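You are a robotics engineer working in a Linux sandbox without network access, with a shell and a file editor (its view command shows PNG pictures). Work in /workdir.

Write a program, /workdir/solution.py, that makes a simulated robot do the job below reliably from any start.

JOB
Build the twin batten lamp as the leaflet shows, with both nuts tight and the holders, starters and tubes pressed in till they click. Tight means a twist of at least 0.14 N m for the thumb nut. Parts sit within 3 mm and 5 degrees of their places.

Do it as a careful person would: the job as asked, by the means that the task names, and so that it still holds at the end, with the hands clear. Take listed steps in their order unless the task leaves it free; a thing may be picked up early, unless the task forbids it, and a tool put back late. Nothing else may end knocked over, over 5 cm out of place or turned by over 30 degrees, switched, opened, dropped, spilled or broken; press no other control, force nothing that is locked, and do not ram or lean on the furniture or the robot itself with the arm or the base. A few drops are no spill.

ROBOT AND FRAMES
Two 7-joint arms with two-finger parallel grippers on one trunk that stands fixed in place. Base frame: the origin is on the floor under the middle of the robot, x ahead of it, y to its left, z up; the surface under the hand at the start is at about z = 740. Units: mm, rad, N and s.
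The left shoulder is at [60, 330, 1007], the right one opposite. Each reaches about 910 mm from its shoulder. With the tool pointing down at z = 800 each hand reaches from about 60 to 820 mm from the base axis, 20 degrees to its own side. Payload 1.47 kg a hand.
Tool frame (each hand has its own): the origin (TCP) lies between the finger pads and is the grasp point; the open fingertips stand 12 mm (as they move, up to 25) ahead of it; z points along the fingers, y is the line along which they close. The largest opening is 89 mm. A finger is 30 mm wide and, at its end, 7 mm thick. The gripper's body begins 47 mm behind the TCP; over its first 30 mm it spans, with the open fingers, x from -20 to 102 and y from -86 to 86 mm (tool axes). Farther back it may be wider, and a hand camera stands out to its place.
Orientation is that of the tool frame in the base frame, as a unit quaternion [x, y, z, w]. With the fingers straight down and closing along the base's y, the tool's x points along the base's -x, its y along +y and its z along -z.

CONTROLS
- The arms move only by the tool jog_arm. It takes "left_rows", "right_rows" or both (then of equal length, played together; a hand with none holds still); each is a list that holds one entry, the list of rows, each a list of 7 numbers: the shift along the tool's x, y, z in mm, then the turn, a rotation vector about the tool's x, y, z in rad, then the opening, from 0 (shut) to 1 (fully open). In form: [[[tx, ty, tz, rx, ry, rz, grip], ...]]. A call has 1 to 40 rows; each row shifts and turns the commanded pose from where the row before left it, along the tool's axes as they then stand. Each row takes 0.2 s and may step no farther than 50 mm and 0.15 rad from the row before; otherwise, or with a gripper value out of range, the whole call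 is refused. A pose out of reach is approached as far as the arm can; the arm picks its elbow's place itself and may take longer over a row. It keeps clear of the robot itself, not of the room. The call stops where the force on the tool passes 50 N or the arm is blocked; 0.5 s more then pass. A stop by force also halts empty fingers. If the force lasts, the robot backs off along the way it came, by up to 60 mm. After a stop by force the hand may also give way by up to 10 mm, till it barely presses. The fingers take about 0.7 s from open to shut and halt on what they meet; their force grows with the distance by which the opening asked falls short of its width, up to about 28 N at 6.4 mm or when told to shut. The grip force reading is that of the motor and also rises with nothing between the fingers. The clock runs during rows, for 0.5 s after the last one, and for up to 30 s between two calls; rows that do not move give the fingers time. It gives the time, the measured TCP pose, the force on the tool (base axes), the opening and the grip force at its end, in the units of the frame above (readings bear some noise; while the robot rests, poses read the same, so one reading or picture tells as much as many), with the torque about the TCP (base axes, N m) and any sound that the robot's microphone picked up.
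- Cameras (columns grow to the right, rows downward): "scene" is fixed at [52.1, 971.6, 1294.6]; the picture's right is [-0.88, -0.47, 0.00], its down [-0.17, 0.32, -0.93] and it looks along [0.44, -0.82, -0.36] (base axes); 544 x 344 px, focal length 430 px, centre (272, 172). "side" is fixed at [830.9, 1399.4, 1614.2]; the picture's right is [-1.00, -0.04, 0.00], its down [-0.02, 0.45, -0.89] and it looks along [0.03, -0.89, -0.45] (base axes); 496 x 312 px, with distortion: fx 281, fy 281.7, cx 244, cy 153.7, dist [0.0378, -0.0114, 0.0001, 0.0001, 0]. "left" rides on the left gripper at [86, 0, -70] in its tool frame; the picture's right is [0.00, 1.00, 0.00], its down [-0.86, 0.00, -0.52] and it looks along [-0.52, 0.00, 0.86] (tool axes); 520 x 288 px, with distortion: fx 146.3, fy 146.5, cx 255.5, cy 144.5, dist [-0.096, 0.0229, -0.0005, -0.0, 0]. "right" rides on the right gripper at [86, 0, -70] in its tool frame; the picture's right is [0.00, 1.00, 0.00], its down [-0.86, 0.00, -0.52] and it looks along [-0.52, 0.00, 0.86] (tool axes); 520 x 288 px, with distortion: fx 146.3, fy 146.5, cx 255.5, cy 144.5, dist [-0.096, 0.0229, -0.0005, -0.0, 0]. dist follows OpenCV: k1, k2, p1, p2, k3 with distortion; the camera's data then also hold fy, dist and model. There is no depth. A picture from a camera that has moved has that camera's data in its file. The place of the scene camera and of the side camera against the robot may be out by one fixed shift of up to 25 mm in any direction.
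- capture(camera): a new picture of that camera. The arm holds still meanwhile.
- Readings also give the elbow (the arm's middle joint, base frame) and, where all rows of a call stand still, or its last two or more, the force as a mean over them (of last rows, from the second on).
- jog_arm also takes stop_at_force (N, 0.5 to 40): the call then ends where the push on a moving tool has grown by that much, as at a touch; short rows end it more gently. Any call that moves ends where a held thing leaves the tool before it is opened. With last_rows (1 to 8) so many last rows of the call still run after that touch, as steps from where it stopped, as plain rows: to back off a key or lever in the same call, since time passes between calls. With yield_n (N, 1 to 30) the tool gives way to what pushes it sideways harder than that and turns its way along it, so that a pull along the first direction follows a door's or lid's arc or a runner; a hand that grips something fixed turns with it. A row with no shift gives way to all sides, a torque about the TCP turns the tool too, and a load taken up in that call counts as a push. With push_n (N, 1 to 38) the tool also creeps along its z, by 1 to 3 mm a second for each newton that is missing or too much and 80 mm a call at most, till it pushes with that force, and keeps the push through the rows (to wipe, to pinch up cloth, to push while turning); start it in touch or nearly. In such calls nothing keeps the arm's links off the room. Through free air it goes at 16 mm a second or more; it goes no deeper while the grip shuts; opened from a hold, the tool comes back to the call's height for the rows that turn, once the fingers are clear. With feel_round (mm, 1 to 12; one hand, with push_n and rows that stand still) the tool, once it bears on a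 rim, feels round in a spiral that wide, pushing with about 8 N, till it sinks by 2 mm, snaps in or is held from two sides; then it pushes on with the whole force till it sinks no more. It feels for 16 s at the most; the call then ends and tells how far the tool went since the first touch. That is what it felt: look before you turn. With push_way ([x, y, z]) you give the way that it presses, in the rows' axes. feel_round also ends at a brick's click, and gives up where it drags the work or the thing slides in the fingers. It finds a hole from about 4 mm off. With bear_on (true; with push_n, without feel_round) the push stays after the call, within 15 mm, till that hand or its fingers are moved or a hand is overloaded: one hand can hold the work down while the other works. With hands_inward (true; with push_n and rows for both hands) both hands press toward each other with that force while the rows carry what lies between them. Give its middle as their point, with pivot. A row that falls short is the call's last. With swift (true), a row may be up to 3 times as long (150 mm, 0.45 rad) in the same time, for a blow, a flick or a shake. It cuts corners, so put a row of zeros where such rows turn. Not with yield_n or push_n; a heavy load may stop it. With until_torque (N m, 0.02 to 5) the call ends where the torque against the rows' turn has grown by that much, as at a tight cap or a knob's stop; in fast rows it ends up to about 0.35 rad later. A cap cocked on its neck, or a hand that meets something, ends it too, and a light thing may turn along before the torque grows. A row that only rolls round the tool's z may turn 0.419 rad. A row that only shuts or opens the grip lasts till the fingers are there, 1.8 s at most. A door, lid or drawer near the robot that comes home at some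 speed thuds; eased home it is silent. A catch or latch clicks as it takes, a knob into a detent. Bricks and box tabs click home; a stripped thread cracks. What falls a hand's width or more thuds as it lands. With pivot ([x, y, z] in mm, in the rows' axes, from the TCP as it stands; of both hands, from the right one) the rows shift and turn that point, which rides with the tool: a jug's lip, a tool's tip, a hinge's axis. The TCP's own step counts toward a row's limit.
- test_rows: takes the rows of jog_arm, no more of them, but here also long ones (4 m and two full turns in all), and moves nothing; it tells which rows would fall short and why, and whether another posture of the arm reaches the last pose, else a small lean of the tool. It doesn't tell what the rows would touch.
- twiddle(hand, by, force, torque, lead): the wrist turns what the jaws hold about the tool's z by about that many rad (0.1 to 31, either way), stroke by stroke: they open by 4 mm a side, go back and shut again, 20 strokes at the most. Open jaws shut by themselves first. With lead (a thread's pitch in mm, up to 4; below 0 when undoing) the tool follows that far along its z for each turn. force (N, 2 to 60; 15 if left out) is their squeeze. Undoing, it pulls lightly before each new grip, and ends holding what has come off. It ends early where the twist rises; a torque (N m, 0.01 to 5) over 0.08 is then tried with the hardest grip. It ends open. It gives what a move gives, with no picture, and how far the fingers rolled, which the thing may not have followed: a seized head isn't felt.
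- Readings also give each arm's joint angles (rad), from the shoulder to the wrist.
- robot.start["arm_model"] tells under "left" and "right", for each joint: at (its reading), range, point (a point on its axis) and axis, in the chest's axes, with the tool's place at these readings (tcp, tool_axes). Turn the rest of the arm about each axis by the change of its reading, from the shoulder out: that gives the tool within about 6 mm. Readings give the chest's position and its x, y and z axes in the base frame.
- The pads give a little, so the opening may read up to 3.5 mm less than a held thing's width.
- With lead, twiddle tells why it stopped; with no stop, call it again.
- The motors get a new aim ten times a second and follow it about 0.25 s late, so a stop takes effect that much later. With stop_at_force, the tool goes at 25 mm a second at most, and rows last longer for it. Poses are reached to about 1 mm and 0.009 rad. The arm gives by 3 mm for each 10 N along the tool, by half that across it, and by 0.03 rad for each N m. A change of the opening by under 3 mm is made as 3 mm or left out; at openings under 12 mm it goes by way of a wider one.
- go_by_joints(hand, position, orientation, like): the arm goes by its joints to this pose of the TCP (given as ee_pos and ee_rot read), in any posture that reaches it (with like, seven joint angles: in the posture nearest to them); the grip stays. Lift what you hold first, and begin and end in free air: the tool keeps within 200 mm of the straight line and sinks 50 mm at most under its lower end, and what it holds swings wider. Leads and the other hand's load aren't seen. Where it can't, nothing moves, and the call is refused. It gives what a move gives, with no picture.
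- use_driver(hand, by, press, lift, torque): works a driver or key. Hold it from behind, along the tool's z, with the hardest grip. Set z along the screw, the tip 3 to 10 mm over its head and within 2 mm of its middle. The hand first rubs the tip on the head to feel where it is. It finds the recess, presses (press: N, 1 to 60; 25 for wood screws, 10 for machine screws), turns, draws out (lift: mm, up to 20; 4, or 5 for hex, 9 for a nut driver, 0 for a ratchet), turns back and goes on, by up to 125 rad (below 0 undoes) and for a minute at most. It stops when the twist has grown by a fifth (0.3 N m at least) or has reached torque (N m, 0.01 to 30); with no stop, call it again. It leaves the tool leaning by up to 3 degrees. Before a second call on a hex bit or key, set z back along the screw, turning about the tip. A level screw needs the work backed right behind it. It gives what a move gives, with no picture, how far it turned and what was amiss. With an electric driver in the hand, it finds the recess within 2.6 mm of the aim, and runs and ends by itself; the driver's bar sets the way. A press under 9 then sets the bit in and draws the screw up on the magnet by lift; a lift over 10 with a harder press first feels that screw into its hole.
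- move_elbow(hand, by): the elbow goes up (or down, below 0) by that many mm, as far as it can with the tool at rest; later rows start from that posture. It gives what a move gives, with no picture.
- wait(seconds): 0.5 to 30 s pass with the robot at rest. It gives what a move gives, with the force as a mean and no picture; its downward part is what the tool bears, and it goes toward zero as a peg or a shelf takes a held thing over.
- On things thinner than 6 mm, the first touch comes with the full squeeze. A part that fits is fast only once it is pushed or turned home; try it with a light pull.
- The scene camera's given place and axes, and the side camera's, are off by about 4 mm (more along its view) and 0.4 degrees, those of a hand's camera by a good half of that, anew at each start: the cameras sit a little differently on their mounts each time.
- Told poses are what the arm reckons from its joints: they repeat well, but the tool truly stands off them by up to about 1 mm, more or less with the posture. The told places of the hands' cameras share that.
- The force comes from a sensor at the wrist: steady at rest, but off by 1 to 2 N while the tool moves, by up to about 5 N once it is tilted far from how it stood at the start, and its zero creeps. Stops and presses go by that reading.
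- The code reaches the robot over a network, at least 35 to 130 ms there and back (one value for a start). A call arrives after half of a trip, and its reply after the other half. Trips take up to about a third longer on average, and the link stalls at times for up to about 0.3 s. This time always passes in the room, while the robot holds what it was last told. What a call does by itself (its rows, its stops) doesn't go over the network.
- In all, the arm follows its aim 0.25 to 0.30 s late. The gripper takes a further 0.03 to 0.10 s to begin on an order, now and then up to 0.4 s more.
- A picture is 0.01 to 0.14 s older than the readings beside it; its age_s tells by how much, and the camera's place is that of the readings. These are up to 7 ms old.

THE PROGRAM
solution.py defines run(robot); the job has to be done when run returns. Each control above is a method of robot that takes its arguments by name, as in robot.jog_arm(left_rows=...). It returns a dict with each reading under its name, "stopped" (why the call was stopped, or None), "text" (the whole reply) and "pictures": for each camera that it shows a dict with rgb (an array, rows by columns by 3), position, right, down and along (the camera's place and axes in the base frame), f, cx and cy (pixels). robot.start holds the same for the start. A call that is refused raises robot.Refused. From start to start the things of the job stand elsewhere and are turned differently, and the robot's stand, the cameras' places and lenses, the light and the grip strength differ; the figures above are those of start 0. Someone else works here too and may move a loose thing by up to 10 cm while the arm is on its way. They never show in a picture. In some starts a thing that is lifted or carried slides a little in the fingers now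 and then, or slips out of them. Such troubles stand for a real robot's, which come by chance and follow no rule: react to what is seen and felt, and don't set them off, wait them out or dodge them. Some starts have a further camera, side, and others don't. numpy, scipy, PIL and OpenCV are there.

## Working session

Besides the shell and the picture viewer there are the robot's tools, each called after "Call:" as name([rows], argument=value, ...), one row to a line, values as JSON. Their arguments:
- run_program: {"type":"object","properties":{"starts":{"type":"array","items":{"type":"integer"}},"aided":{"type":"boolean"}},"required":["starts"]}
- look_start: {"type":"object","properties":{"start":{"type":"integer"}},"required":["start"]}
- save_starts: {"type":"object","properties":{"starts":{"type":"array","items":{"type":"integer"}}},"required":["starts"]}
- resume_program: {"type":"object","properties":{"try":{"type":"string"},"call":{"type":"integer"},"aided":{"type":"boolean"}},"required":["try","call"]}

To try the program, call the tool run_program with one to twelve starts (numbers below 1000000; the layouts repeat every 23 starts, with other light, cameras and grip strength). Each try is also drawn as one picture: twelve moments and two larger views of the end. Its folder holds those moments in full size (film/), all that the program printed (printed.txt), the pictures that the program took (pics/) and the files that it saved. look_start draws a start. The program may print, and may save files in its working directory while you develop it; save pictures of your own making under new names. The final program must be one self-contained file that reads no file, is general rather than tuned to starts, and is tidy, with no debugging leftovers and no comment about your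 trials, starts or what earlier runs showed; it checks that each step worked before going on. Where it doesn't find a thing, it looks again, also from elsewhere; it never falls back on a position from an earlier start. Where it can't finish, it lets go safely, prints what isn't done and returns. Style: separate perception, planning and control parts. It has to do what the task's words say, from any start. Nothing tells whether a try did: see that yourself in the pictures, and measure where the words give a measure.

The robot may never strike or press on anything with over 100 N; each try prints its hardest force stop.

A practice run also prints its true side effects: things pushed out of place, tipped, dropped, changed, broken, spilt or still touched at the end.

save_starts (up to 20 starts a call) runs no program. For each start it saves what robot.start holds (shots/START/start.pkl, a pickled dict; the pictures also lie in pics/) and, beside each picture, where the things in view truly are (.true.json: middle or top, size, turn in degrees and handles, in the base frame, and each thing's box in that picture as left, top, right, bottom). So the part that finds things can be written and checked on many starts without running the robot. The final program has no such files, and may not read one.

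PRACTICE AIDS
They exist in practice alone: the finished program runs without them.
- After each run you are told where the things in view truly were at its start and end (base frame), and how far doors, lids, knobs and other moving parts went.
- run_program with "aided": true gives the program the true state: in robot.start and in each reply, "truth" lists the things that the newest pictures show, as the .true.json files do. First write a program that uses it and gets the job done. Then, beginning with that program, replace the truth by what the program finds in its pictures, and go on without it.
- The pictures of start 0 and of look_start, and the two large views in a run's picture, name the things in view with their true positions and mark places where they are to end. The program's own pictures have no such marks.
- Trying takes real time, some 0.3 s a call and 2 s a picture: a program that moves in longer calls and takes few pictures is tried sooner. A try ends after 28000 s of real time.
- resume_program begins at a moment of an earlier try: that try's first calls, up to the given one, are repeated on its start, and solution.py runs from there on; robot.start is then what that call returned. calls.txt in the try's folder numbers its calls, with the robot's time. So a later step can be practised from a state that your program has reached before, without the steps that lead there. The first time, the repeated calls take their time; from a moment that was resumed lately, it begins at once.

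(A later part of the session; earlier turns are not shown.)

```bash
cd /workdir; cat src/e_kinematics.py src/f_paths.py src/g_transfers.py
```

```text
# ======================================================================================
# Planning: arm kinematics
# ======================================================================================


class Kinematics:
    """One arm, from the robot's own model: a ball shoulder, an elbow and an offset wrist."""

    def __init__(self, model, chest):
        self.range = np.array(model["range"], float)
        self.points = apply(chest, model["point"])
        self.axes = unit(np.array(model["axis"]) @ chest[:3, :3].T)
        tool_axes = np.array(model["tool_axes"], float)
        self.tool = chest @ pose(model["tcp"], axes_from(tool_axes[2], tool_axes[1]))
        links = self.links(-np.array(model["at"]))
        self.points = np.array([apply(t, p) for t, p in zip(links, self.points)])
        self.axes = np.array([t[:3, :3] @ a for t, a in zip(links, self.axes)])
        self.tool = links[6] @ self.tool
        self.shoulder, self.elbow, self.wrist = self.points[[0, 3, 4]]

    def links(self, joints):
        """How each link is displaced at these joint angles (one set, or a stack)."""
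        total, out = np.eye(4), []
        for i in range(7):
            step = np.zeros(joints.shape[:-1] + (4, 4))
            step[..., :3, :3] = turn(self.axes[i], joints[..., i])
            step[..., :3, 3] = self.points[i] - step[..., :3, :3] @ self.points[i]
            step[..., 3, 3] = 1
            total = total @ step
            out.append(total)
        return out

    def forward(self, joints):
        return self.links(joints)[6] @ self.tool

    def balls(self, joints):
        """Centres and radii of balls that cover the arm from the elbow to the flange."""
        links = self.links(joints)
        bend = self.wrist + self.axes[4] * dot(self.elbow - self.wrist, self.axes[4])
        flange = self.points[6]
        knuckle = flange + self.axes[6] * dot(self.wrist - flange, self.axes[6])
        cover = [(2, self.elbow, 90), (3, bend, 80), (3, (2 * bend + self.wrist) / 3, 60),
                 (3, (bend + 2 * self.wrist) / 3, 65), (3, self.wrist, 70),
                 (5, knuckle, 55), (5, (knuckle + flange) / 2, 45)]
        centres = [links[i][..., :3, :3] @ p + links[i][..., :3, 3] for i, p, _ in cover]
        return np.stack(centres, axis=-2), np.array([r for _, _, r in cover], float)

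    def postures(self, target, margin=0.12):
        """All joint sets, finely sampled, that put the tool at the target."""
        a, moved = self.axes, target @ inverse(self.tool)
        q7 = np.tile(np.arange(self.range[6, 0] + margin, self.range[6, 1] - margin, 0.025), 2)
        branch = np.repeat([1.0, -1.0], len(q7) // 2)
        back = turn(a[6], -q7)
        reach = apply(moved, back @ (self.wrist - self.points[6]) + self.points[6]) - self.shoulder
        axis6 = back @ a[5] @ moved[:3, :3].T
        upper, fore = self.elbow - self.shoulder, self.wrist - self.elbow
        bend = (dot(reach, reach) - upper @ upper - fore @ fore) / (
            2 * np.linalg.norm(upper) * np.linalg.norm(fore))
        q4 = angle_about(a[3], fore, upper) + np.arccos(np.clip(bend, -1, 1))
        elbow = turn(a[3], q4)
        line0, axis5_0, line = unit(upper + elbow @ fore), elbow @ a[4], unit(reach)
        along, skew = dot(axis5_0, line0), dot(axis6, line)
        swivel = -along * skew / np.sqrt(np.maximum((1 - along ** 2) * (1 - skew ** 2), 1e-12))
        ok = (np.abs(bend) < 0.975) & (np.abs(swivel) < 1)
        q4, q7, branch, elbow, line0, axis5_0, line, axis6, swivel = (
            v[ok] for v in (q4, q7, branch, elbow, line0, axis5_0, line, axis6, swivel))
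        frame = axes_from(line, axis6)
        across = (swivel[:, None] * frame[..., 1]
                  + (branch * np.sqrt(1 - swivel ** 2))[:, None] * frame[..., 0])
        ball = axes_from(line, across) @ axes_from(line0, axis5_0).transpose(0, 2, 1)
        axis3, axis5 = ball @ a[2], ball @ elbow @ a[4]
        q2 = -angle_between(axis3, a[2])
        q1 = angle_about(a[0], turn(a[1], q2) @ a[2], axis3)
        q3 = angle_about(axis3, turn(a[0], q1) @ a[1], ball @ a[1])
        q5 = angle_about(axis5, ball @ elbow @ a[5], axis6)
        q6 = angle_about(axis6, axis5 * np.sign(a[4] @ a[6]), moved[:3, :3] @ a[6])
        joints = np.stack([q1, q2, q3, q4, q5, q6, q7], axis=-1)
        flipped = joints * [1, -1, 1, 1, 1, 1, 1] - np.sign(joints) * [np.pi, 0, np.pi, 0, 0, 0, 0]
        joints = np.vstack([joints, flipped])
        inside = (joints > self.range[:, 0] + margin) & (joints < self.range[:, 1] - margin)
        return joints[inside.all(axis=1)]

    def nudged(self, joints, by):
        """Joint angles nearby that shift the tool by about that much."""
        here = inverse(self.forward(joints))
        scale = np.array([1, 1, 1, 200, 200, 200])
        slopes = np.array([untwist(here @ t) * scale for t in self.forward(joints + 1e-3 * np.eye(7))]).T / 1e-3
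        wish = np.r_[here[:3, :3] @ by, 0, 0, 0]
        step = slopes.T @ np.linalg.solve(slopes @ slopes.T + 900 * np.eye(6), wish)
        return np.clip(joints + step, self.range[:, 0] + 0.1, self.range[:, 1] - 0.1)


# ======================================================================================
# Planning: clearance, postures and paths
# ======================================================================================

COLUMN_ROOM = 120.0    # how far the hand stays from the axis of the column on which its arm stands


def clearance(poses, points, radii, boxes, enough=30.0):
    """For each pose, the least gap between balls that ride on it and the boxes."""
    centre = (points.min(axis=0) + points.max(axis=0)) / 2
    bound = np.max(np.linalg.norm(points - centre, axis=1) + radii)
    centres = poses[:, :3, :3] @ centre + poses[:, :3, 3]
    gaps = np.full(len(poses), enough)
    for box in boxes:
        near = box.distance(centres) - bound < gaps
        if near.any():
            placed = points @ poses[near, :3, :3].transpose(0, 2, 1) + poses[near, None, :3, 3]
            gaps[near] = np.minimum(gaps[near], (box.distance(placed) - radii).min(axis=1))
    return gaps


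def arm_clearance(model, joints, boxes):
    centres, radii = model.balls(joints)
    return np.min([(box.distance(centres) - radii).min(axis=-1) for box in boxes], axis=0)


def best_posture(model, target, boxes, near, pull=0.3):
    """The most comfortable clear posture for a tool pose, and its cost; None, inf if none."""
    joints = model.postures(target, 0.2)
    joints = joints[(np.abs(joints[:, 0]) < 2.2) & (np.abs(joints[:, 2]) < 2.4)]
    hand, hand_radii = hand_balls(60.0)
    hand = apply(target, hand)
    if not len(joints) or np.min(np.linalg.norm((hand - model.shoulder)[:, :2], axis=1) - hand_radii) < COLUMN_ROOM:
        return None, np.inf
    centres, radii = model.balls(joints)
    own = np.linalg.norm(centres[:, :4, None] - hand, axis=-1) - radii[:4, None] - hand_radii
    room = arm_clearance(model, joints, boxes)
    slack = np.minimum(joints - model.range[:, 0], model.range[:, 1] - joints)
    cost = (8 * np.sum(np.maximum(0.6 - slack, 0) ** 2, axis=1) + 6 * np.maximum(1.3 - joints[:, 3], 0) ** 2
            + np.maximum(model.shoulder[2] + 170 - centres[:, 0, 2], 0) / 150
            + np.maximum(80 - room, 0) / 40 + 0.08 * joints[:, 4] ** 2
            + pull * np.linalg.norm((joints - near) * [1, 1, 1, 1, 0.7, 0.7, 0.5], axis=1))
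    cost[(room < 25) | (own.min(axis=(1, 2)) < 0)] = np.inf
    best = np.argmin(cost)
    return (joints[best] if np.isfinite(cost[best]) else None), cost[best]


def reaches(arm, target, boxes):
    return best_posture(arm.model, target, boxes, arm.joints)[0] is not None


def plan_path(model, start, end, boxes, load, depth=5):
    """Joint way points after start up to end, or None. load: balls that ride on the tool."""
    joints = np.linspace(start, end, int(np.abs(end - start).max() / 0.03) + 3)
    tools = model.forward(joints)
    gaps = np.minimum(clearance(tools, *load, boxes), arm_clearance(model, joints, boxes))
    from_ends = np.abs(joints[:, None] - joints[[0, -1]]).max(axis=2)
    lack = np.minimum(16, (gaps[[0, -1]] - 2 + 30 * from_ends).min(axis=1)) - gaps
    tips = tools[:, :3, 3]
    swing = np.linalg.norm(tips - np.linspace(tips[0], tips[-1], len(tips)), axis=1)
    if lack.max() > 0:
        via = model.nudged(joints[np.argmax(lack)], (Z - 0.4 * X) * min(lack.max() + 25, 120))
    elif swing.max() > 130 or tips[:, 2].min() < tips[[0, -1], 2].min() - 35:
        via = joints[len(joints) // 2]
    else:
        return [end]
    first = depth and plan_path(model, start, via, boxes, load, depth - 1)
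    second = first and plan_path(model, via, end, boxes, load, depth - 1)
    return first + second if second else None


def plan_look(arm, point, height, boxes, yaws, lean=-0.2, sweep=0 * Y):
    """A tool pose with the camera that high over the point, or as near to there as the arm gets.

    The fingers have room there to open and shut, and to move by sweep (in the tool's axes) and back.
    """
    inward = unit((arm.model.shoulder - point) * [1, 1, 0])
    sideways = np.array([pose(by) for by in np.linspace(-sweep, sweep, 5)])
    fingers = patch((-15, 15), (-55, 55), (tip_ahead(18), tip_ahead(18)))[::2]
    for back, up in ((0, 0), (0, 15), (30, 15), (0, 35), (30, 35), (60, 35), (100, 40), (150, 50), (220, 60)):
        options = []
        for yaw in yaws:
            axes = pointing_down(yaw, lean)
            target = pose(point + (height + up) * Z + back * inward - axes @ arm.camera.mount[:3, 3], axes)
            if (clearance(target @ sideways, *hand_balls(OPEN), boxes).min() > 25
                    and clearance(target @ sideways, fingers, 0.0, boxes).min() > 7):
                options.append((best_posture(arm.model, target @ sideways[0], boxes, arm.joints)[1], target))
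        cost, target = min(options, key=lambda option: option[0], default=(np.inf, None))
        if np.isfinite(cost):
            return target
    return None


# ======================================================================================
# Planning: how to take a part and where to put it
# ======================================================================================

APPROACH = 45.0   # from how far the fingers come at a part
RELEASE = 9.0     # by how much they open to let go


@dataclass(eq=False)
class Grasp:
    hold: np.ndarray    # the tool's pose in the part's frame
    width: float
    opening: float
    cost: float


@dataclass(eq=False)
class Transfer:
    arm: object
    part: Part
    grasp: Grasp
    goal: np.ndarray    # the part's pose in the tray's frame
    seat: tuple         # None if the part is only laid down anew
    cost: float


def hand_room(tools, opening, boxes):
    """For each tool pose, the least gap between the hand and the boxes."""
    return np.minimum(clearance(tools, finger_points(opening), 0.0, boxes, 9.0),
                      clearance(tools, *hand_balls(opening), boxes, 6.0) + 3.0)


def grasp_axes(part, pinch):
    """Tool axes, in the part's frame, that come from above with a fairly level closing line."""
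    up, spin = part.pose[2, :3], part.kind.spin
    lines = [pinch.axis, -pinch.axis]
    if spin is not None:
        lines = turn(spin, rad(np.arange(0, 360, 7.5 if part.kind is STARTER else 15))) @ unit(np.cross(spin, up) + 1e-6 * pinch.axis)
    leans = np.arange(-20, 21, 10) if part.kind is TUBE or pinch.width > 30 else np.arange(-54, 55, 6)
    return np.reshape([axes_from(turn(line, lean) @ (line * (line @ up) - up), line)
                       for line in lines if abs(line @ up) < 0.62 for lean in rad(leans)], (-1, 3, 3))


def failures_near(tools, failed):
    """For each tool pose, how many grasps much like it have failed."""
    return sum((np.linalg.norm(tools[:, :3, 3] - tool[:3, 3], axis=1) < 20)
               & (np.sum(tools[:, :3, :3] * tool[:3, :3], axis=(1, 2)) > 2.95) for tool in failed)


def plan_grasps(part, pinches, scene, least_room):
    """The ways in which the fingers get round a part where it lies."""
    boxes, grasps = scene.boxes(without=part), []
    steps = np.array(list(itertools.product(np.arange(-12, 13, 4), [0], [-3, -1, 0.5, 2, 3.5, 5, 7, 10])))
    for pinch in pinches:
        centre, axes = pinch.spots.mean(axis=0), grasp_axes(part, pinch)
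        spots = ((pinch.spots - centre) @ axes)[:, None] - steps[:, None]
        share = np.mean((np.abs(spots[..., 0]) < 14.5) & (spots[..., 2] < 0), axis=-1)
        way, step = np.nonzero(share >= pinch.share)
        holds = np.tile(np.eye(4), (len(way), 1, 1))
        holds[:, :3, :3] = axes[way]
        holds[:, :3, 3] = centre + dot(axes[way], (steps[step] - tip_ahead(pinch.width) * Z)[:, None])
        tools = part.pose @ holds
        room, failures = hand_room(tools, pinch.width, boxes), failures_near(tools, scene.failed)
        wanted = (room >= least_room) & (failures < 2)
        wanted &= clearance(tools, *hand_balls(pinch.width), part.boxes(), 1.0) > 0
        cost = (2.5 * (1 - share[way, step]) + 0.015 * np.abs(steps[step, 0]) + 0.15 * np.maximum(3.5 - room, 0)
                + np.abs(tools[:, 2, 1]) + 1 + tools[:, 2, 2] + pinch.cost + 0.3 * failures)
        found = []
        for play, penalty in ((9, 0.0), (5.5, 0.3), (3, 0.9)):
            fits, opening = wanted.copy(), pinch.width + 2 * play
            for back in (0, 15, APPROACH):
                fits[fits] = hand_room(tools[fits] @ pose(-back * Z), opening, boxes) >= least_room
            found += [(way[i], cost[i] + penalty, i, opening) for i in np.flatnonzero(fits)]
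            wanted &= ~fits
        for _, group in itertools.groupby(sorted(found), key=lambda entry: entry[0]):
            grasps += [Grasp(holds[i], pinch.width, opening, total) for _, total, i, opening in list(group)[:4]]
    return grasps


def seat_goals(kind, seats):
    """All poses in which a part sits rightly in one of the seats."""
    yaws = np.arange(0, 360, 15 if kind is NUT else 180)
    spins = np.arange(0, 360, 15) if kind is TUBE else [0]
    return [(seat, pose(seat, turn(Z, rad(yaw)) @ turn(Y, rad(spin))))
            for seat in seats for yaw in yaws for spin in spins]


def plan_transfer(arms, part, grasps, goals, scene):
    """The best way to take a part to one of the goals without letting go of it, or None."""
    boxes, options, postures = scene.boxes(without=part), [], {}

    def posture_cost(arm, tool, back):
        key = (arm.name, *np.round(tool[:3, 3] / 10), *np.round(tool[:3, 1:3].ravel() * 15))
        if key not in postures:
            postures[key] = best_posture(arm.model, tool, boxes, arm.joints, pull=0)[1]
            if np.isfinite(postures[key]) and not reaches(arm, shifted(tool, back), boxes):
                postures[key] = np.inf
        return postures[key]

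    for width in {grasp.width for grasp in grasps}:
        group = [grasp for grasp in grasps if grasp.width == width]
        holds = np.array([grasp.hold for grasp in group])
        for seat, goal in goals:
            tools = scene.tray @ goal @ holds
            tilt = np.arccos(np.clip(-tools[:, 2, 2], -1, 1))
            usable = (tilt < rad(78)) & (np.abs(tools[:, 2, 1]) < 0.4)
            cost = 0.5 * tilt ** 2
            if seat and part.kind not in (DRIVER, TUBE):    # the camera has to look down on the seat
                usable &= tools[:, 2, 0] > 0
                cost = 3 * (tilt - rad(63)) ** 2
            room = np.zeros(len(tools))
            room[usable] = hand_room(tools[usable], width + RELEASE, boxes)
            cost += 0.08 * (9 - room)
            options += [(group[i].cost + cost[i], group[i], seat, goal, tools[i])
                        for i in np.flatnonzero(room > (2.5 if seat else 1.0))]
    best = None
    for cost, grasp, seat, goal, tool in sorted(options, key=lambda option: option[0]):
        if best and (cost >= best.cost or len(postures) > 250):
            break
        taken = part.pose @ grasp.hold
        for arm in arms:
            total = cost + posture_cost(arm, taken, -APPROACH * taken[:3, 2])
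            if total < (best.cost if best else np.inf):
                total += posture_cost(arm, tool, APPROACH * Z)
            if total < (best.cost if best else np.inf):
                best = Transfer(arm, part, grasp, goal, seat, total)
    return best


def plan_fitting(arms, part, seats, scene, least_room=1.5):
    """How to take a part straight to one of the seats, or None."""
    pinches = [pinch for pinch in part.kind.pinches if pinch.axis[2] == 0]
    grasps = plan_grasps(part, pinches, scene, least_room)
    return plan_transfer(arms, part, grasps, seat_goals(part.kind, seats), scene)


def free_spots(part, scene):
    """Level spots with room round them where a part can be laid down, the handiest first."""
    spots = apply(scene.board, list(itertools.product((-250, -190, -40, 30, 100, 160), range(-360, 361, 60), [0])))
    spots[:, 2] = scene.ground(spots)
    radius = min(part.kind.length / 2, 70)
    level = np.all(scene.ground(spots[:, None] + circle(radius + 30, 0)) == spots[:, 2:], axis=1)
    room = np.min([box.distance(spots) for box in scene.things(without=part)], axis=0) - radius
    cost = (0.3 * np.abs(spots[:, 1] - scene.tray[1, 3]) + 0.2 * np.linalg.norm(spots - part.middle, axis=1)
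            + 0.6 * np.abs(spots[:, 0] - 480) + 4 * np.maximum(70 - room, 0))
    usable = level & (room > 35)
    return spots[usable][np.argsort(cost[usable])]


def lies_free(part, scene):
    """Whether a part is on one level all along, and clear of other things."""
    points = apply(part.pose, part.kind.shape.skin)
    return np.ptp(scene.ground(points)) == 0 and min(box.distance(points).min() for box in scene.things()) > 15


def lying_sides(part):
    """The sides that can be up when a part is laid down: about the same as now, unless it stands."""
    kind, up = part.kind, part.pose[2, :3]
    sides = kind.sides(up, (0, -15, 15, -30, 30)) if kind is STARTER else np.unique(kind.sides(up), axis=0)
    return [side for side in sides if side @ up > 0.7] or sides


def plan_relaying(arms, part, seats, scene, least_room=1.5):
    """How to lay a part down so that it can be taken to one of the seats from there, or None."""
    grasps = plan_grasps(part, part.kind.pinches, scene, least_room)
    rest = replace(scene, loose=[other for other in scene.loose if other is not part])
    options = []
    for spot in free_spots(part, scene)[:8] if grasps else []:
        for side, yaw in itertools.product(lying_sides(part), rad(np.arange(0, 360, 45))):
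            lying = Part(part.kind, part.kind.resting(side, yaw, spot))
            goals = [(None, inverse(scene.tray) @ lying.pose)] if lies_free(lying, rest) else []
            there = plan_transfer(arms, part, grasps, goals, scene)
            onward = there and plan_fitting(arms, lying, seats, rest)
            if onward:
                options.append((there.cost + 2 * onward.cost, there))
        if options:
            return min(options, key=lambda option: option[0])[1]
    return None


def plan_next(arms, parts, scene):
    """The next transfer: for a part that lies on the tray, if any; straight to a seat, if that can be done."""
    seats = scene.free_seats(parts[0].kind)
    for over_tray, least_room, planner in itertools.product((True, False), (1.5, 0.4), (plan_fitting, plan_relaying)):
        options = [planner(arms, part, seats, scene, least_room) for part in parts
                   if scene.over_tray(part.middle) == over_tray]
        if any(options):
            return min(filter(None, options), key=lambda transfer: transfer.cost)
    return None


def plan_from_above(arms, point, opening, boxes, roll_room=0.0):
    """The arm and the upright tool pose that put the fingertips at a point; None if there is none."""
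    options = []
    for arm, yaw in itertools.product(arms, rad(np.arange(0, 360, 15))):
        tool = pose(point + tip_ahead(opening) * Z, pointing_down(yaw))
        joints, cost = best_posture(arm.model, tool, boxes, arm.joints, pull=0.1)
        if joints is not None and clearance(tool[None], *hand_balls(opening), boxes)[0] > 3:
            options.append((cost + roll_room * abs(joints[6] - arm.model.range[6].mean()), arm, tool))
    return min(options, key=lambda option: option[0])[1:] if options else None


def plan_probe(misses, play):
    """Where a seat most likely is, given the spots at which a part with that much play has missed it."""
    spots = np.array(list(itertools.product(np.arange(-4, 4.1, 0.2), np.arange(-4, 4.1, 0.2), [0])))
    odds = (1 + dot(spots, spots) / 2) ** -2
    for miss in misses:
        odds *= 1 - 0.9 * np.exp(-(np.linalg.norm(spots - miss, axis=1) / (1.6 * play)) ** 4)
    return spots[np.argmax(odds)]
```

```bash
cd /workdir; cat src/h_arm.py src/i_cell.py
```

```text
# ======================================================================================
# Control: one arm
# ======================================================================================

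TOUCH = 4.0    # N at which a move ends as a touch


class Setback(Exception):
    """A step did not work out; it may be tried again."""


def note(text):
    print(text, flush=True)


class Link:
    """The robot, with its latest readings and a count of the catches that it has heard take."""

    def __init__(self, robot):
        self.robot, self.reading, self.clicks = robot, robot.start, 0

    def call(self, name, **arguments):
        try:
            reply = getattr(self.robot, name)(**arguments)
        except self.robot.Refused as refusal:
            raise Setback(f"{name} was refused: {refusal}") from refusal
        self.clicks += reply["text"].count("snap") - reply["text"].count("pop")
        if name != "capture":
            self.reading = reply
        return reply


class Arm:
    """Moves one arm and keeps track of the pose that it is aiming for."""

    def __init__(self, link, name):
        start = link.reading
        self.link, self.name, self.offset, self.tare = link, name, np.zeros(3), np.zeros(3)
        self.model = Kinematics(start["arm_model"][name],
                                pose(start["chest position"], np.transpose(start["chest axes"])))
        self.aim, self.grip = self.pose, self.opening
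        self.camera = Camera(start["pictures"][name], self.pose)

    def read(self, key):
        return np.array(self.link.reading[f"{self.name}_{key}"], float)

    @property
    def pose(self):
        return pose(self.read("ee_pos") + self.offset, Rotation.from_quat(self.read("ee_rot")).as_matrix())

    @property
    def joints(self):
        return self.read("joint angles")

    @property
    def opening(self):
        return float(np.clip(self.read("opening"), 0, OPEN))

    @property
    def holds(self):
        return self.grip == 0 and self.opening > 2

    @property
    def force(self):
        return self.read("wrist_force") - self.tare

    def boxes(self):
        """The arm and its hand as obstacles for the other arm."""
        centres, radii = self.model.balls(self.joints)
        return ([Box(pose(centre), -radius * np.ones(3), radius * np.ones(3)) for centre, radius in zip(centres, radii)]
                + [Box(self.pose, (-60, -90, -190), (120, 90, 25))])

    def look(self):
        picture = self.link.call("capture", camera=self.name)["pictures"][self.name]
        return View(picture["rgb"], self.camera, self.pose, self.opening)

    def jog(self, steps, **options):
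        rows = [[*map(float, step), self.grip / OPEN] for step in steps]
        return self.link.call("jog_arm", **{f"{self.name}_rows": [rows]}, **options)["stopped"]

    def set_opening(self, width):
        self.grip = float(np.clip(width, 0, OPEN))
        self.jog([np.zeros(6)])

    def move(self, target, step=25.0, force=None):
        """Goes straight to a pose by that many mm a row; tells whether it got there unstopped."""
        start, six = self.aim, untwist(inverse(self.aim) @ target)
        count = int(np.clip(np.ceil(max(np.linalg.norm(six[:3]) / step, np.linalg.norm(six[3:]) / 0.1)), 1, 40))
        steps = [np.r_[Rotation.from_rotvec(-six[3:] * i / count).apply(six[:3]), six[3:]] / count
                 for i in range(count)]
        stopped = self.jog(steps, **({"stop_at_force": force} if force else {}))
        self.aim = target
        if stopped:
            way = unit(target[:3, 3] - start[:3, 3])
            self.aim = shifted(target, way * (way @ (self.pose[:3, 3] - target[:3, 3])))
            distance, angle = gap_between(self.aim, self.pose)
            if distance > 3 or angle > 0.03:
                self.aim = self.pose
            if "left the tool" in stopped:
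                raise Setback(f"the {self.name} hand lost its part")
        return not stopped

    def shift(self, by, step=25.0, force=None):
        return self.move(shifted(self.aim, by), step, force)

    def lower(self, depth, step=1.2):
        """Sinks from free air by that much at most, till it touches; tells whether it did."""
        self.tare = self.read("wrist_force")
        return not self.shift(-depth * Z, step, TOUCH)

    def press(self, most, clicks):
        """Pushes down, harder by steps, up to that force or count of clicks, and eases off again.

        The arm bends as it pushes, so each step also takes out the tilt and the sideways force.
        """
        axes, upright = self.aim[:3, :3], self.pose[:3, :3]
        worst = np.zeros(3)
        for _ in range(20):
            lacking = most - self.force[2]
            worst = np.maximum(worst, (self.force[2], np.linalg.norm(self.force[:2]), 1000 * gap_between(pose(axes=upright), self.pose)[1]))
            if lacking < 1.5 or self.link.clicks >= clicks:
                break
            step = 0.22 * self.force * (1, 1, 0) - np.clip(lacking / 2.2, 1, 3) * Z
            if not self.move(pose(self.aim[:3, 3] + step, upright @ self.pose[:3, :3].T @ self.aim[:3, :3]), 1.5):
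                break
        log("force", worst)
        relief = 1 - min(TOUCH / max(self.force[2], 1), 1)
        self.move(pose(self.aim[:3, 3] + relief * (self.pose - self.aim)[:3, 3], axes), step=4)

    def swing(self, target, joints, halvings=3):
        """Goes to a pose by the joints, ending in the given posture; by halves if that is refused."""
        try:
            reading = self.link.call("go_by_joints", hand=self.name, like=joints.tolist(),
                                     position=(target[:3, 3] - self.offset).tolist(),
                                     orientation=Rotation.from_matrix(target[:3, :3]).as_quat().tolist())
        except Setback:
            if halvings and np.abs(joints - self.joints).max() > 0.5:
                half = (joints + self.joints) / 2
                self.swing(self.model.forward(half), half, halvings - 1)
                self.swing(target, joints, halvings - 1)
            elif not self.move(target, force=15) or gap_between(self.pose, target)[0] > 10:
                self.aim = self.pose
                raise
            return
        self.aim = self.pose if reading["stopped"] else target
        if reading["stopped"]:
            raise Setback(f"the {self.name} arm was stopped: {reading['stopped']}")

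    def travel(self, target, boxes, onward=None, carried=()):
        """Goes to a pose on a path that keeps hand, arm and carried points off the boxes.

        It ends in a posture that also suits the onward pose.
        """
        joints, _ = best_posture(self.model, target if onward is None else onward, boxes, self.joints)
        if joints is not None and onward is not None:
            joints, _ = best_posture(self.model, target, boxes, joints, pull=5)
        if joints is None:
            raise Setback(f"a pose is out of the {self.name} arm's reach")
        centres, radii = hand_balls(self.opening)
        points = np.vstack([centres, finger_points(self.opening)[::3], np.reshape(carried, (-1, 3))])
        path = plan_path(self.model, self.joints, joints, boxes, (points, np.pad(radii, (0, len(points) - len(radii)))))
        if not path:
            raise Setback(f"the {self.name} arm has no clear path")
        for via in path[:-1]:
            self.swing(self.model.forward(via), via)
        self.swing(target, joints)


# ======================================================================================
# Control: both arms looking over the bench
# ======================================================================================

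BENCH = np.array([600.0, 50.0, 740.0])    # about the middle of the surface before the robot


class Workcell:
    """The two arms, of which one works at a time, and what they have seen."""

    def __init__(self, robot):
        self.link = Link(robot)
        self.arms = {name: Arm(self.link, name) for name in HANDS}
        self.scene, self.surveys = None, 0

    def boxes(self, arm, without=None):
        """What that arm has to keep off; all near the bench, as long as that is not known."""
        unknown = [Box(pose(BENCH), (-2000, -2000, -500), (2000, 2000, 90)),
                   Box(pose(BENCH), (160, -2000, -500), (2000, 2000, 280))]
        return (self.scene.boxes(without) if self.scene else unknown) + self.arms[OTHER[arm.name]].boxes()

    def park(self, arm):
        target = pose((300, SIDE[arm.name] * 500, 980), pointing_down(0, -0.2))
        if gap_between(arm.pose, target)[0] > 20:
            arm.travel(target, self.boxes(arm))

    def free(self, arm):
        """Sets down whatever the hand still holds, and lifts the hand clear."""
        if arm.grip == 0:
            arm.set_opening(0)
        if arm.holds:
            arm.lower(arm.pose[2, 3] - BENCH[2], step=4)
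            arm.set_opening(arm.opening + RELEASE)
        if arm.pose[2, 3] < BENCH[2] + 110:
            arm.shift((BENCH[2] + 120 - arm.pose[2, 3]) * Z, force=15)

    def engage(self, arm):
        self.park(self.arms[OTHER[arm.name]])
        return arm

    def arm_near(self, point):
        return self.arms["left" if point[1] > 0 else "right"]

    def look_from(self, arm, target):
        arm.travel(target, self.boxes(arm))
        if arm.grip < OPEN:
            arm.set_opening(OPEN)
        return arm.look()

    def look_down(self, arm, point, height, yaws=(0.0,), lean=-0.2):
        """A view from that high over a point."""
        self.engage(arm)
        target = plan_look(arm, point, height, self.boxes(arm), yaws, lean)
        if target is None:
            raise Setback(f"the {arm.name} arm cannot look at {np.round(point)}")
        return self.look_from(arm, target)

    def find_tray(self):
        for name, x, y, height in (("left", 0, 0, 430), ("right", -40, -150, 400), ("left", -60, 200, 380),
                                   ("right", -100, -50, 330)):
            view = self.look_down(self.arms[name], BENCH + (x, y, 0), height)
            tray, score = find_tray(view, BENCH[2] - TABLE_TOP)
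            if score > 0.6:
                return tray
        raise Setback("the tray is not to be seen")

    def calibrate(self):
        """Finds the tray, and trims each hand's camera, and the arms to each other, on it."""
        tray = self.find_tray()
        self.scene = Scene(tray, tray)
        found = {}
        for name, arm in self.arms.items():
            views = [self.look_down(arm, apply(tray, (x, SIDE[name] * y, 0)), height, [SIDE[name] * yaw], lean)
                     for x, y, height, yaw, lean in ((-15, -60, 190, -1.6, 0.3), (-80, 60, 180, 0, -1.1),
                                                     (-15, 110, 200, 1.6, -0.2))]
            found[name] = calibrate(arm.camera, views, tray)
        tray = found["left"] @ twist(untwist(inverse(found["left"]) @ found["right"]) / 2)
        for name, arm in self.arms.items():
            arm.offset = arm.offset + tray[:3, 3] - found[name][:3, 3]
            arm.aim = arm.pose
        self.scene = Scene(tray, tray)

    def tray_in(self, view, held=()):
        """The tray's pose as one view from close by shows it."""
        covers = [part.cover for part in (*self.scene.fitted, *self.scene.loose, *held)]
        tray, score = fit(TRAY, [view], self.scene.tray, (2, 2, 0.5, 1e-5, 1e-5, 0.01), (5, 3, 2), covers)
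        log("tray", round(score, 2), untwist(inverse(self.scene.tray) @ tray)[[0, 1, 2, 5]])
        if score < 0.55:
            raise Setback("the tray is not where it was")
        return tray

    def overview(self, spots, height):
        """Views from over these spots of the board; those of each survey are from a little elsewhere."""
        nudge = turn(Z, 2.4 * self.surveys) @ X * (35 if self.surveys > 1 else 0)
        points = apply(self.scene.board, [(x, y, 0) for x, y in spots]) + nudge
        return [self.look_down(self.arms["right" if y < 0 else "left"], point, height)
                for (_, y), point in zip(spots, points)]

    def survey(self):
        """Looks over the whole bench and finds the loose parts; those that lack are sought on the tray."""
        scene, kinds = self.scene, (TUBE, DRIVER, NUT, STARTER, HOLDER)
        self.surveys += 1
        tag("survey")
        views = self.overview(((110, -300), (-110, -300), (-110, 0), (110, 0), (110, 300), (-110, 300)), 260)
        tray, score = follow_tray(views[3], views, scene)
        log("follow", round(score, 2), untwist(inverse(scene.tray) @ tray)[[0, 1, 5]] * [1, 1, 172])
        if score > 0.6 and np.dot(gap_between(scene.tray, tray), (1, SLOT_Y)) > 2.5:
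            scene.move_to(tray)
        known, scene.loose = scene.loose, []
        for kind in filter(scene.missing, kinds):
            self.gather(spot_parts(kind, views, scene, False), known, views)
        views = any(map(scene.missing, kinds)) and self.overview(((30, -115), (30, 0), (30, 115)), 200)
        for kind in filter(scene.missing, kinds):
            unseen = [part for part in known if part.kind is kind and part not in scene.loose]
            self.gather(unseen + spot_parts(kind, views, scene, True), known, views)

    def gather(self, guesses, known, views):
        """Adds the parts that the likeliest guesses stand for, till none of their kind is missing."""
        scene, misses = self.scene, 0
        for guess in guesses:
            if not scene.missing(guess.kind) or misses > min(3 + self.surveys, 12):
                break
            part = self.confirm(guess, known, views)
            if part and not any(np.linalg.norm(part.middle - other.middle) < 12 for other in scene.loose):
                scene.loose.append(part)
            else:
                misses += 1

    def confirm(self, guess, known, views):
        """The part that a guess stands for: a known one that has not moved, or else one seen from close by."""
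        for part in known:
            if part.kind is guess.kind and np.linalg.norm(part.middle - guess.middle) < 20:
                if fit(part.kind.shape, views, part.pose, (0.3,) * 3 + (0.005,) * 3, (2,))[1] > 0.6:
                    return part
        return guess if self.inspect(guess, self.arm_near(guess.middle)) else None

    def close_views(self, arm, part):
        """Two views of a part's place from close by; none if the arm does not get there."""
        self.engage(arm)
        height = 190 if part.kind in (TUBE, DRIVER) else 140 + max(self.scene.board[2, 3] - 4 - part.middle[2], 0)
        yaws, sweep = rad(np.arange(-180, 180, 60)), 25 * Y
        if part.kind is STARTER and not part.seat:    # its ends show how it is spun
            yaws, sweep = angle_about(Z, X, part.pose[:3, 2]) + rad([-115, -90, -65, 65, 90, 115]), 85 * Y
        if part.kind is TUBE:    # with both ends in the picture, from either side
            yaws, sweep = angle_about(Z, X, part.pose[:3, 1]) + rad([-100, -90, -80, 80, 90, 100]), 25 * X
        above = plan_look(arm, part.middle, height, self.boxes(arm), yaws, sweep=sweep)
        if above is None:
            return []
        first = self.look_from(arm, above @ pose(-sweep))
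        arm.move(above @ pose(sweep))
        return [first, arm.look()]

    def inspect(self, part, arm):
        """Measures a loose part's pose; tells whether it is there."""
        views = self.close_views(arm, part)
        for on_tray in sorted({self.scene.over_tray(part.middle, margin) for margin in (-15, 20)}) if views else []:
            place, score = locate(part, views, self.scene, on_tray)
            log(f"{part.kind.name} near {np.round(part.middle)} seen with score {score:.2f}", on_tray)
            if score > (0.42 if part.kind.vivid else 0.55):
                part.pose = place
                return True
        return False

    def check(self, part):
        """Looks whether a part stands in its seat; if neither hand sees it there, it counts as loose again."""
        covers = [other.cover for other in self.scene.fitted if other is not part]
        for arm in sorted(self.arms.values(), key=lambda arm: np.linalg.norm(arm.pose[:3, 3] - part.middle)):
            tag("check", part.kind.name, part.pose)
            views = self.close_views(arm, part)
            score = seated_score(part, views, covers) if views else 0.0
            log("check", round(score, 2), dev_truth(part))
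            if score > (0.25 if part.fast else 0.36):
                return
        self.scene.count_as_loose(part)
        raise Setback(f"the {part.kind.name} is not in its seat")
```

```bash
cd /workdir; cat src/j_skills.py src/k_job.py; cat dev/hook.py
```

```text
# ======================================================================================
# Control: taking, fitting and tightening the parts
# ======================================================================================

TIGHT = 0.22    # N m to which the thumb nuts are turned


@dataclass
class Entry:
    """How a part goes into its seat; heights are those over its seated pose."""
    rim: float              # where it bears if it misses
    lowest: float           # between these it has gone in
    highest: float
    play: float             # how far aside it may be for that
    push: float             # N with which the hand then presses it home
    beside: tuple = None    # the way to a level face next to the seat, on which its height can be felt


ENTRIES = {DRIVER: Entry(STUD_TOP, -6, 4, 0.7, 8),
           NUT: Entry(STUD_TOP - FLANGE_TOP, 2, 6.5, 0.5, 0, (12.5, 0, 0)),
           HOLDER: Entry(9, -2, 7.9, 1.0, 34, (0, 13, 0)),
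           STARTER: Entry(8, -2, 4.5, 0.7, 30, (0, 7, 0)),
           TUBE: Entry(17, -6, 9, 1.2, 34)}


class Handling:
    """Carries out one transfer, and checks each step of it."""

    def __init__(self, cell, transfer):
        self.cell, self.scene, self.arm = cell, cell.scene, transfer.arm
        self.part, self.grasp, self.goal, self.seat = transfer.part, transfer.grasp, transfer.goal, transfer.seat
        self.kind, self.hold, self.entry = self.part.kind, self.grasp.hold, ENTRIES[self.part.kind]
        self.home = cell.link.clicks + 1

    @property
    def held(self):
        return Part(self.kind, self.arm.pose @ inverse(self.hold))

    def carry_out(self):
        log("==", self.kind.name, self.arm.name, self.seat, round(self.grasp.width), round(self.grasp.opening), self.part.middle)
        self.cell.engage(self.arm)
        self.scene.failed.append(self.part.pose @ self.hold)
        self.pick()
        try:
            self.arm.shift(50 * Z)
            self.check_grip()
            if self.seat:
                self.fit()
            else:
                self.lay_down(self.scene.tray @ self.goal)
        except Setback:
            self.put_back()
            raise
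        self.scene.failed.pop()

    def pick(self):
        arm, part, tool = self.arm, self.part, self.part.pose @ self.hold
        arm.set_opening(self.grasp.opening)
        arm.travel(tool @ pose(-APPROACH * Z), self.cell.boxes(arm), tool)
        tag("pre", self.kind.name, part.pose)
        place, score = glimpse(part, arm.look(), self.scene)
        log("pre", round(score, 2), apply(place, self.kind.middle) - part.middle)
        if score < 0.3:
            raise Setback(f"the {self.kind.name} is not where it was")
        tool = place @ self.hold
        if not arm.move(tool, step=5, force=6):
            log("blocked", apply(inverse(tool), arm.pose[:3, 3]))
            if gap_between(arm.pose, tool)[0] > 3:
                arm.move(arm.aim @ pose(-20 * Z))
                raise Setback(f"the fingers do not get round the {self.kind.name}")
            arm.move(arm.aim @ pose(-0.8 * Z))
        arm.set_opening(0)
        self.hold = shifted(self.hold, self.hold[:3, :3] @ (apply(inverse(tool), arm.pose[:3, 3]) * (1, 0, 1)))
        if abs(arm.opening - self.grasp.width) > 3.5:
            arm.set_opening(max(self.grasp.opening, arm.opening + 4))
            raise Setback(f"the fingers missed the {self.kind.name}")

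    def check_grip(self):
        if abs(self.arm.opening - self.grasp.width) > 4:
            raise Setback(f"the {self.kind.name} has slipped")

    def carry(self, place, by):
        """Brings the part to a pose near its place."""
        tool = place @ self.hold
        carried = apply(inverse(self.hold), self.kind.shape.skin)
        self.arm.travel(shifted(tool, by), self.cell.boxes(self.arm, self.part), tool, carried)
        self.check_grip()

    def let_go(self):
        self.arm.set_opening(self.arm.opening + RELEASE)
        self.arm.shift(75 * Z, step=15)

    def lay_down(self, place):
        self.carry(place, 45 * Z)
        if not (self.arm.lower(36, step=5) or self.arm.lower(20, step=1.5)):
            raise Setback(f"there is nothing to lay the {self.kind.name} on")
        log("laid", round(self.held.pose[2, 3] - place[2, 3], 1))
        self.part.pose = place
        self.let_go()

    def put_back(self):
        if self.arm.grip == 0:
            self.arm.set_opening(0)
            self.arm.shift(30 * Z)
            if abs(self.arm.opening - self.grasp.width) < 4:
                self.lay_down(self.part.pose)

    def fit(self):
        link, part = self.cell.link, self.part
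        for _ in range(2):
            self.measure_hold()
            place = self.hover()
            if self.enter(place):
                break
            self.arm.shift(40 * Z, step=10)
        else:
            raise Setback(f"the {self.kind.name} does not go into its seat")
        self.arm.press(self.entry.push, self.home)
        log("pressed", link.clicks >= self.home, self.held.pose[:3, 3] - place[:3, 3])
        part.pose, part.seat = self.scene.tray @ self.goal, self.seat
        self.scene.loose.remove(part)
        self.scene.fitted.append(part)
        self.let_go()
        part.fast = link.clicks >= self.home or self.kind is DRIVER

    def measure_hold(self):
        """Sees how the part sits in the fingers, if it can against a plain piece of the tray."""
        place, boxes = self.scene.tray @ self.goal, self.scene.boxes(self.part)
        sight = place[:3, 3] - (place @ self.hold @ self.arm.camera.mount)[:3, 3]
        plain = apply(self.scene.tray, np.copysign((40, 105, 0), self.seat) * [(1, 1, 1), (-1, 1, 1)])
        ways = plain - place[:3, 3] + 60 * sight / sight[2] if self.entry.beside else []
        ways = [way for way in ways if reaches(self.arm, shifted(place @ self.hold, way), boxes)]
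        self.carry(place, ways[0] if ways else APPROACH * Z)
        tag("hover", self.kind.name, self.hold)
        hold, score = gauge(self.kind, self.arm.look(), self.hold)
        log("gauge", round(score, 2), untwist(self.hold @ inverse(hold)) * [1, 1, 1, 57, 57, 57], dev_truth(self.held))
        room = hand_room((place @ hold)[None], self.grasp.width + RELEASE, boxes)[0]
        if score < 0.35 or room < 0 or not reaches(self.arm, place @ hold, boxes):
            log("room", room)
            raise Setback(f"the {self.kind.name} sits badly in the fingers")
        self.hold = hold

    def hover(self):
        """Brings the part close over its seat; gives the seat's pose as it is seen from there."""
        tool = self.scene.tray @ self.goal @ self.hold
        self.arm.move(shifted(tool, (self.arm.aim[2, 3] - tool[2, 3]) * Z))
        if not self.arm.move(shifted(tool, (self.entry.rim + 10) * Z), step=5, force=6):
            raise Setback(f"something is in the way of the {self.kind.name}")
        tag("seat", self.kind.name, self.hold)
        return self.cell.tray_in(self.arm.look(), [self.held]) @ self.goal

    def touch(self, place, aside):
        """Lowers the part, that far aside of its place, till it touches; gives its offset from the place."""
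        start = shifted(place @ self.hold, aside + (self.entry.rim + 4) * Z)
        rise = start[2, 3] - self.arm.aim[2, 3]
        if rise > 0:
            self.arm.shift(rise * Z, step=4)
        self.arm.move(shifted(start, max(-rise, 0) * Z), step=3)
        self.arm.lower(self.entry.rim + 12 + max(-rise, 0))
        self.check_grip()
        log("touch", np.array(aside), self.held.pose[:3, 3] - place[:3, 3])
        return self.held.pose[:3, 3] - place[:3, 3]

    def feel_level(self, place):
        """Touches down beside the seat, which tells how far along the line of sight the part is held."""
        sides = np.outer((1, -1), self.scene.tray[:3, :3] @ self.entry.beside)
        tools = np.array([shifted(place @ self.hold, side) for side in sides])
        side = sides[np.argmax(hand_room(tools, self.grasp.width, self.scene.boxes(self.part)))]
        too_high = self.touch(place, side)[2] + self.kind.shape.corners[:, 2].min()
        eye = (self.hold @ self.arm.camera.mount)[:3, 3]
        self.hold = shifted(self.hold, too_high * eye / eye[2])

    def enter(self, place):
        """Feels for the seat by light touches; tells whether the part has gone in."""
        entry, misses, drift = self.entry, [], np.zeros(3)
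        if entry.beside:
            self.feel_level(place)
        for _ in range(16):
            aim = plan_probe(misses, entry.play) - drift
            offset = self.touch(place, aim)
            if entry.highest < offset[2] < entry.rim - 0.45:    # it bears on the chamfer
                self.arm.press(11, self.home)
                log("coax", self.held.pose[:3, 3] - place[:3, 3])
            if entry.lowest < self.held.pose[2, 3] - place[2, 3] < entry.highest:
                return True
            misses.append(offset * (1, 1, 0))
            drift += 0.6 * (misses[-1] - aim - drift)
        return False


def come_down_on(cell, point, opening, roll_room=0.0):
    """Brings a hand upright over a point of the tray; gives the arm and the pose with its fingertips there."""
    plan = plan_from_above(cell.arms.values(), apply(cell.scene.tray, point), opening, cell.scene.boxes(), roll_room)
    if plan is None:
        raise Setback("no hand gets over the part")
    arm, tool = plan
    cell.engage(arm).set_opening(opening)
    arm.travel(shifted(tool, 40 * Z), cell.boxes(arm), tool)
    tag("above")
    return arm, cell.tray_in(arm.look()) @ inverse(cell.scene.tray) @ tool


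def tighten(cell, nut):
    """Runs a nut down its stud till the twist rises, and tries it again to see that it stays."""
    arm, tool = come_down_on(cell, np.add(nut.seat, 32 * Z), 40, roll_room=1.0)
    if not arm.move(tool, step=5, force=6):
        raise Setback("the fingers do not get round the thumb nut")
    for _ in range(8):
        reading = cell.link.call("twiddle", hand=arm.name, by=31, force=15, torque=TIGHT, lead=0.8)
        arm.aim, arm.grip = arm.pose, arm.opening
        log("twiddle", reading["fingers rolled"], reading["stopped"], arm.pose[:3, 3] - tool[:3, 3], arm.joints)
        nut.fast = "torque asked" in (reading["stopped"] or "") and abs(reading["fingers rolled"]) < 0.5
        if nut.fast:
            break
    arm.set_opening(40)
    arm.shift(50 * Z, step=15)


def press_home(cell, part):
    """Presses on a part with shut fingers, where it has not clicked in the hand."""
    top, home = part.kind.shape.corners[:, 2].max(), cell.link.clicks + 1
    for along in (110, -110) if part.kind is TUBE else (0, 0):
        arm, tool = come_down_on(cell, np.add(part.seat, (0, along, top)), 0)
        arm.move(shifted(tool, 14 * Z), step=5, force=TOUCH)
        arm.lower(20)
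        arm.press(43, home)
        proud = arm.pose[2, 3] - tool[2, 3]
        log("pressed home", cell.link.clicks >= home, arm.pose[:3, 3] - tool[:3, 3])
        arm.shift(45 * Z, step=15)
        if cell.link.clicks >= home:
            break
    part.fast = cell.link.clicks >= home or proud < 0.8


# ======================================================================================
# The job, in the leaflet's order
# ======================================================================================

STEPS = (DRIVER, NUT, HOLDER, STARTER, TUBE)
CLIPPED = (HOLDER, STARTER, TUBE)
PATIENCE = 12    # setbacks in a row after which a step is given up


class Job:
    def __init__(self, robot):
        self.cell = Workcell(robot)

    def persist(self, action, *arguments):
        """Repeats an action, after a new look round, till it works out."""
        for attempt in range(PATIENCE):
            try:
                if attempt:
                    self.recover()
                return action(*arguments)
            except Setback as setback:
                note(f"Setback: {setback}.")
                log("SETBACK", setback)
        raise Setback("too many setbacks in a row")

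    def recover(self):
        for arm in self.cell.arms.values():
            self.cell.free(arm)
        if self.cell.surveys:
            self.cell.survey()

    def build(self):
        tag("cal")
        self.persist(self.cell.calibrate)
        dev_cal(self.cell)
        self.persist(self.cell.survey)
        while self.undone():
            self.persist(self.advance)

    def undone(self):
        """For each step that is not complete, in their order, how many parts it lacks."""
        fitted = self.cell.scene.fitted if self.cell.scene else []
        lacking = {kind: len(kind.seats) - sum(part.kind is kind and part.checked for part in fitted) for kind in STEPS}
        return {kind: count for kind, count in lacking.items() if count}

    def advance(self):
        """Brings the next part into its seat, and makes it fast there."""
        kind, fitted = next(iter(self.undone())), self.cell.scene.fitted
        for _ in range(5):
            part = next((part for part in fitted if part.kind is kind and not part.checked), None)
            if part:
                self.secure(part)
                return self.count_clicks()
            Handling(self.cell, self.next_transfer(kind)).carry_out()
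        raise Setback(f"no {kind.name} comes to lie as needed")

    def next_transfer(self, kind):
        """Chooses a part, looks at it afresh and plans for it as it then lies."""
        scene, arms = self.cell.scene, list(self.cell.arms.values())
        parts = [part for part in scene.loose if part.kind is kind]
        if not parts:
            raise Setback(f"no {kind.name} is to be seen")
        while choice := parts and plan_next(arms, parts, scene):
            tag("inspect")
            if not self.cell.inspect(choice.part, choice.arm):
                raise Setback(f"the {kind.name} is not where it was")
            if transfer := plan_next(arms, [choice.part], scene):
                return transfer
            parts.remove(choice.part)
        raise Setback(f"the fingers can get at no {kind.name}")

    def secure(self, part):
        self.cell.check(part)
        if not part.fast:
            (tighten if part.kind is NUT else press_home)(self.cell, part)
            self.cell.check(part)
        if not part.fast:
            part.balks += 1
            if part.balks > 1 and part.kind in CLIPPED:
                self.cell.scene.count_as_loose(part)
            raise Setback(f"the {part.kind.name} is not fast")
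        part.checked = True
        note(f"Fitted: {part.kind.name}.")

    def count_clicks(self):
        """Has all clipped parts gone over again if a catch was heard to let go."""
        link, clipped = self.cell.link, [part for part in self.cell.scene.fitted if part.kind in CLIPPED]
        if all(part.checked for part in clipped) and link.clicks < len(clipped):
            log("RECOUNT", link.clicks, len(clipped))
            link.clicks = len(clipped)
            for part in clipped:
                part.fast = part.checked = False

    def finish(self):
        """Lets go, takes the hands away and tells what is not done."""
        for action, arm in itertools.product((self.cell.free, self.cell.park), self.cell.arms.values()):
            try:
                action(arm)
            except Setback as setback:
                note(f"Setback: {setback}.")
        undone = [f"{count} x {kind.name}" for kind, count in self.undone().items()]
        note(f"Not done: {', '.join(undone)}." if undone else "The lamp is built.")


def run(robot):
    job = Job(robot)
    try:
        job.build()
    except Setback as setback:
        note(f"Giving up: {setback}.")
    finally:
        job.finish()

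# ---- development hook ----
import pickle, time, traceback
np.set_printoptions(precision=2, suppress=True, linewidth=200)
class Spy:
    def __init__(s, r):
        s.r=r; s.Refused=r.Refused; s.start=r.start; s.last=r.start; s.n=0; s.truth=r.start.get('truth'); s.tag=''; s.log=open('spy.txt','w'); s.log2=open('log.txt','w'); s.t0=time.time()
    def __getattr__(s, name):
        def f(**k):
            s.n+=1
            try: r=getattr(s.r,name)(**k)
            except s.Refused as e: print(s.n,name,'REFUSED',e,file=s.log,flush=True); raise
            if name=='capture':
                h=k['camera']; d=dict(r['pictures'][h]); d['read']={a:v for a,v in s.last.items() if a not in('pictures','arm_model')}; d['truth']=s.truth=r.get('truth'); d['hand']=h; d['tag']=s.tag
                pickle.dump(d,open(f'cap_{s.n:04d}.pkl','wb')); print(s.n,'capture',h,file=s.log,flush=True)
            else:
                s.last=r; h=k.get('hand') or ('left' if 'left_rows' in k else 'right')
                o={a:v for a,v in k.items() if a not in('hand','position','orientation','like') and 'rows' not in a}
                if 'like' in k: o['dq']=round(float(np.abs(np.array(k['like'])-r[h+'_joint angles']).max()),2); o['q']=r[h+'_joint angles']
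                x=[x[:140] for x in r['text'].split('chest axes')[1].split('\n')[1:] if 'head pan' not in x]
                print(s.n,name[:4],h[0],r['time'],'rt%d'%(time.time()-s.t0),r[h+'_ee_pos'],'F',r[h+'_wrist_force'],'w',r[h+'_opening'],o or '',x or '',file=s.log,flush=True)
                for y in x:
                    if 'heard' in y and y.strip()!='heard: snap': log('SOUND',y)
            return r
        return f
def log(*a):
    print(SPY.n,'t%d'%SPY.last['time'],*a,file=SPY.log2,flush=True)
    if a[0]=='SETBACK':
        tb=a[1].__traceback__; c=tb.tb_frame.f_locals['self'].cell; sc=c.scene
        while tb.tb_next: tb=tb.tb_next
        L={k:v for k,v in tb.tb_frame.f_locals.items() if isinstance(v,np.ndarray)}; P=lambda l:[(p.kind.name,p.pose,p.seat) for p in l]
        if sc: pickle.dump(dict(L=L,tray=sc.tray,board=sc.board,loose=P(sc.loose),fitted=P(sc.fitted),failed=sc.failed,read={k:v for k,v in SPY.last.items() if k!='pictures'}),open(f'set_{SPY.n}.pkl','wb'))
def tag(*a): SPY.tag=a if len(a)>1 else a[0]
def dev_truth(part):
    T=[t for t in SPY.truth or [] if t['name']==part.kind.name]
    if T: t=min(T,key=lambda t:np.linalg.norm(np.array(t['centre'])-part.middle)); return t['centre'],t['yaw'],t['tilt']
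def dev_cal(cell):
    for h,a in cell.arms.items(): pickle.dump((a.camera.__dict__,shifted(cell.scene.tray,-a.offset)),open(f'cal_{h}.pkl','wb'))
real_run=run
def run(robot):
    global SPY
    SPY=Spy(robot)
    try: real_run(SPY)
    except Exception: log('CRASH',traceback.format_exc()[-900:]); print('CRASH')
    finally: log('END real %d'%(time.time()-SPY.t0))
```

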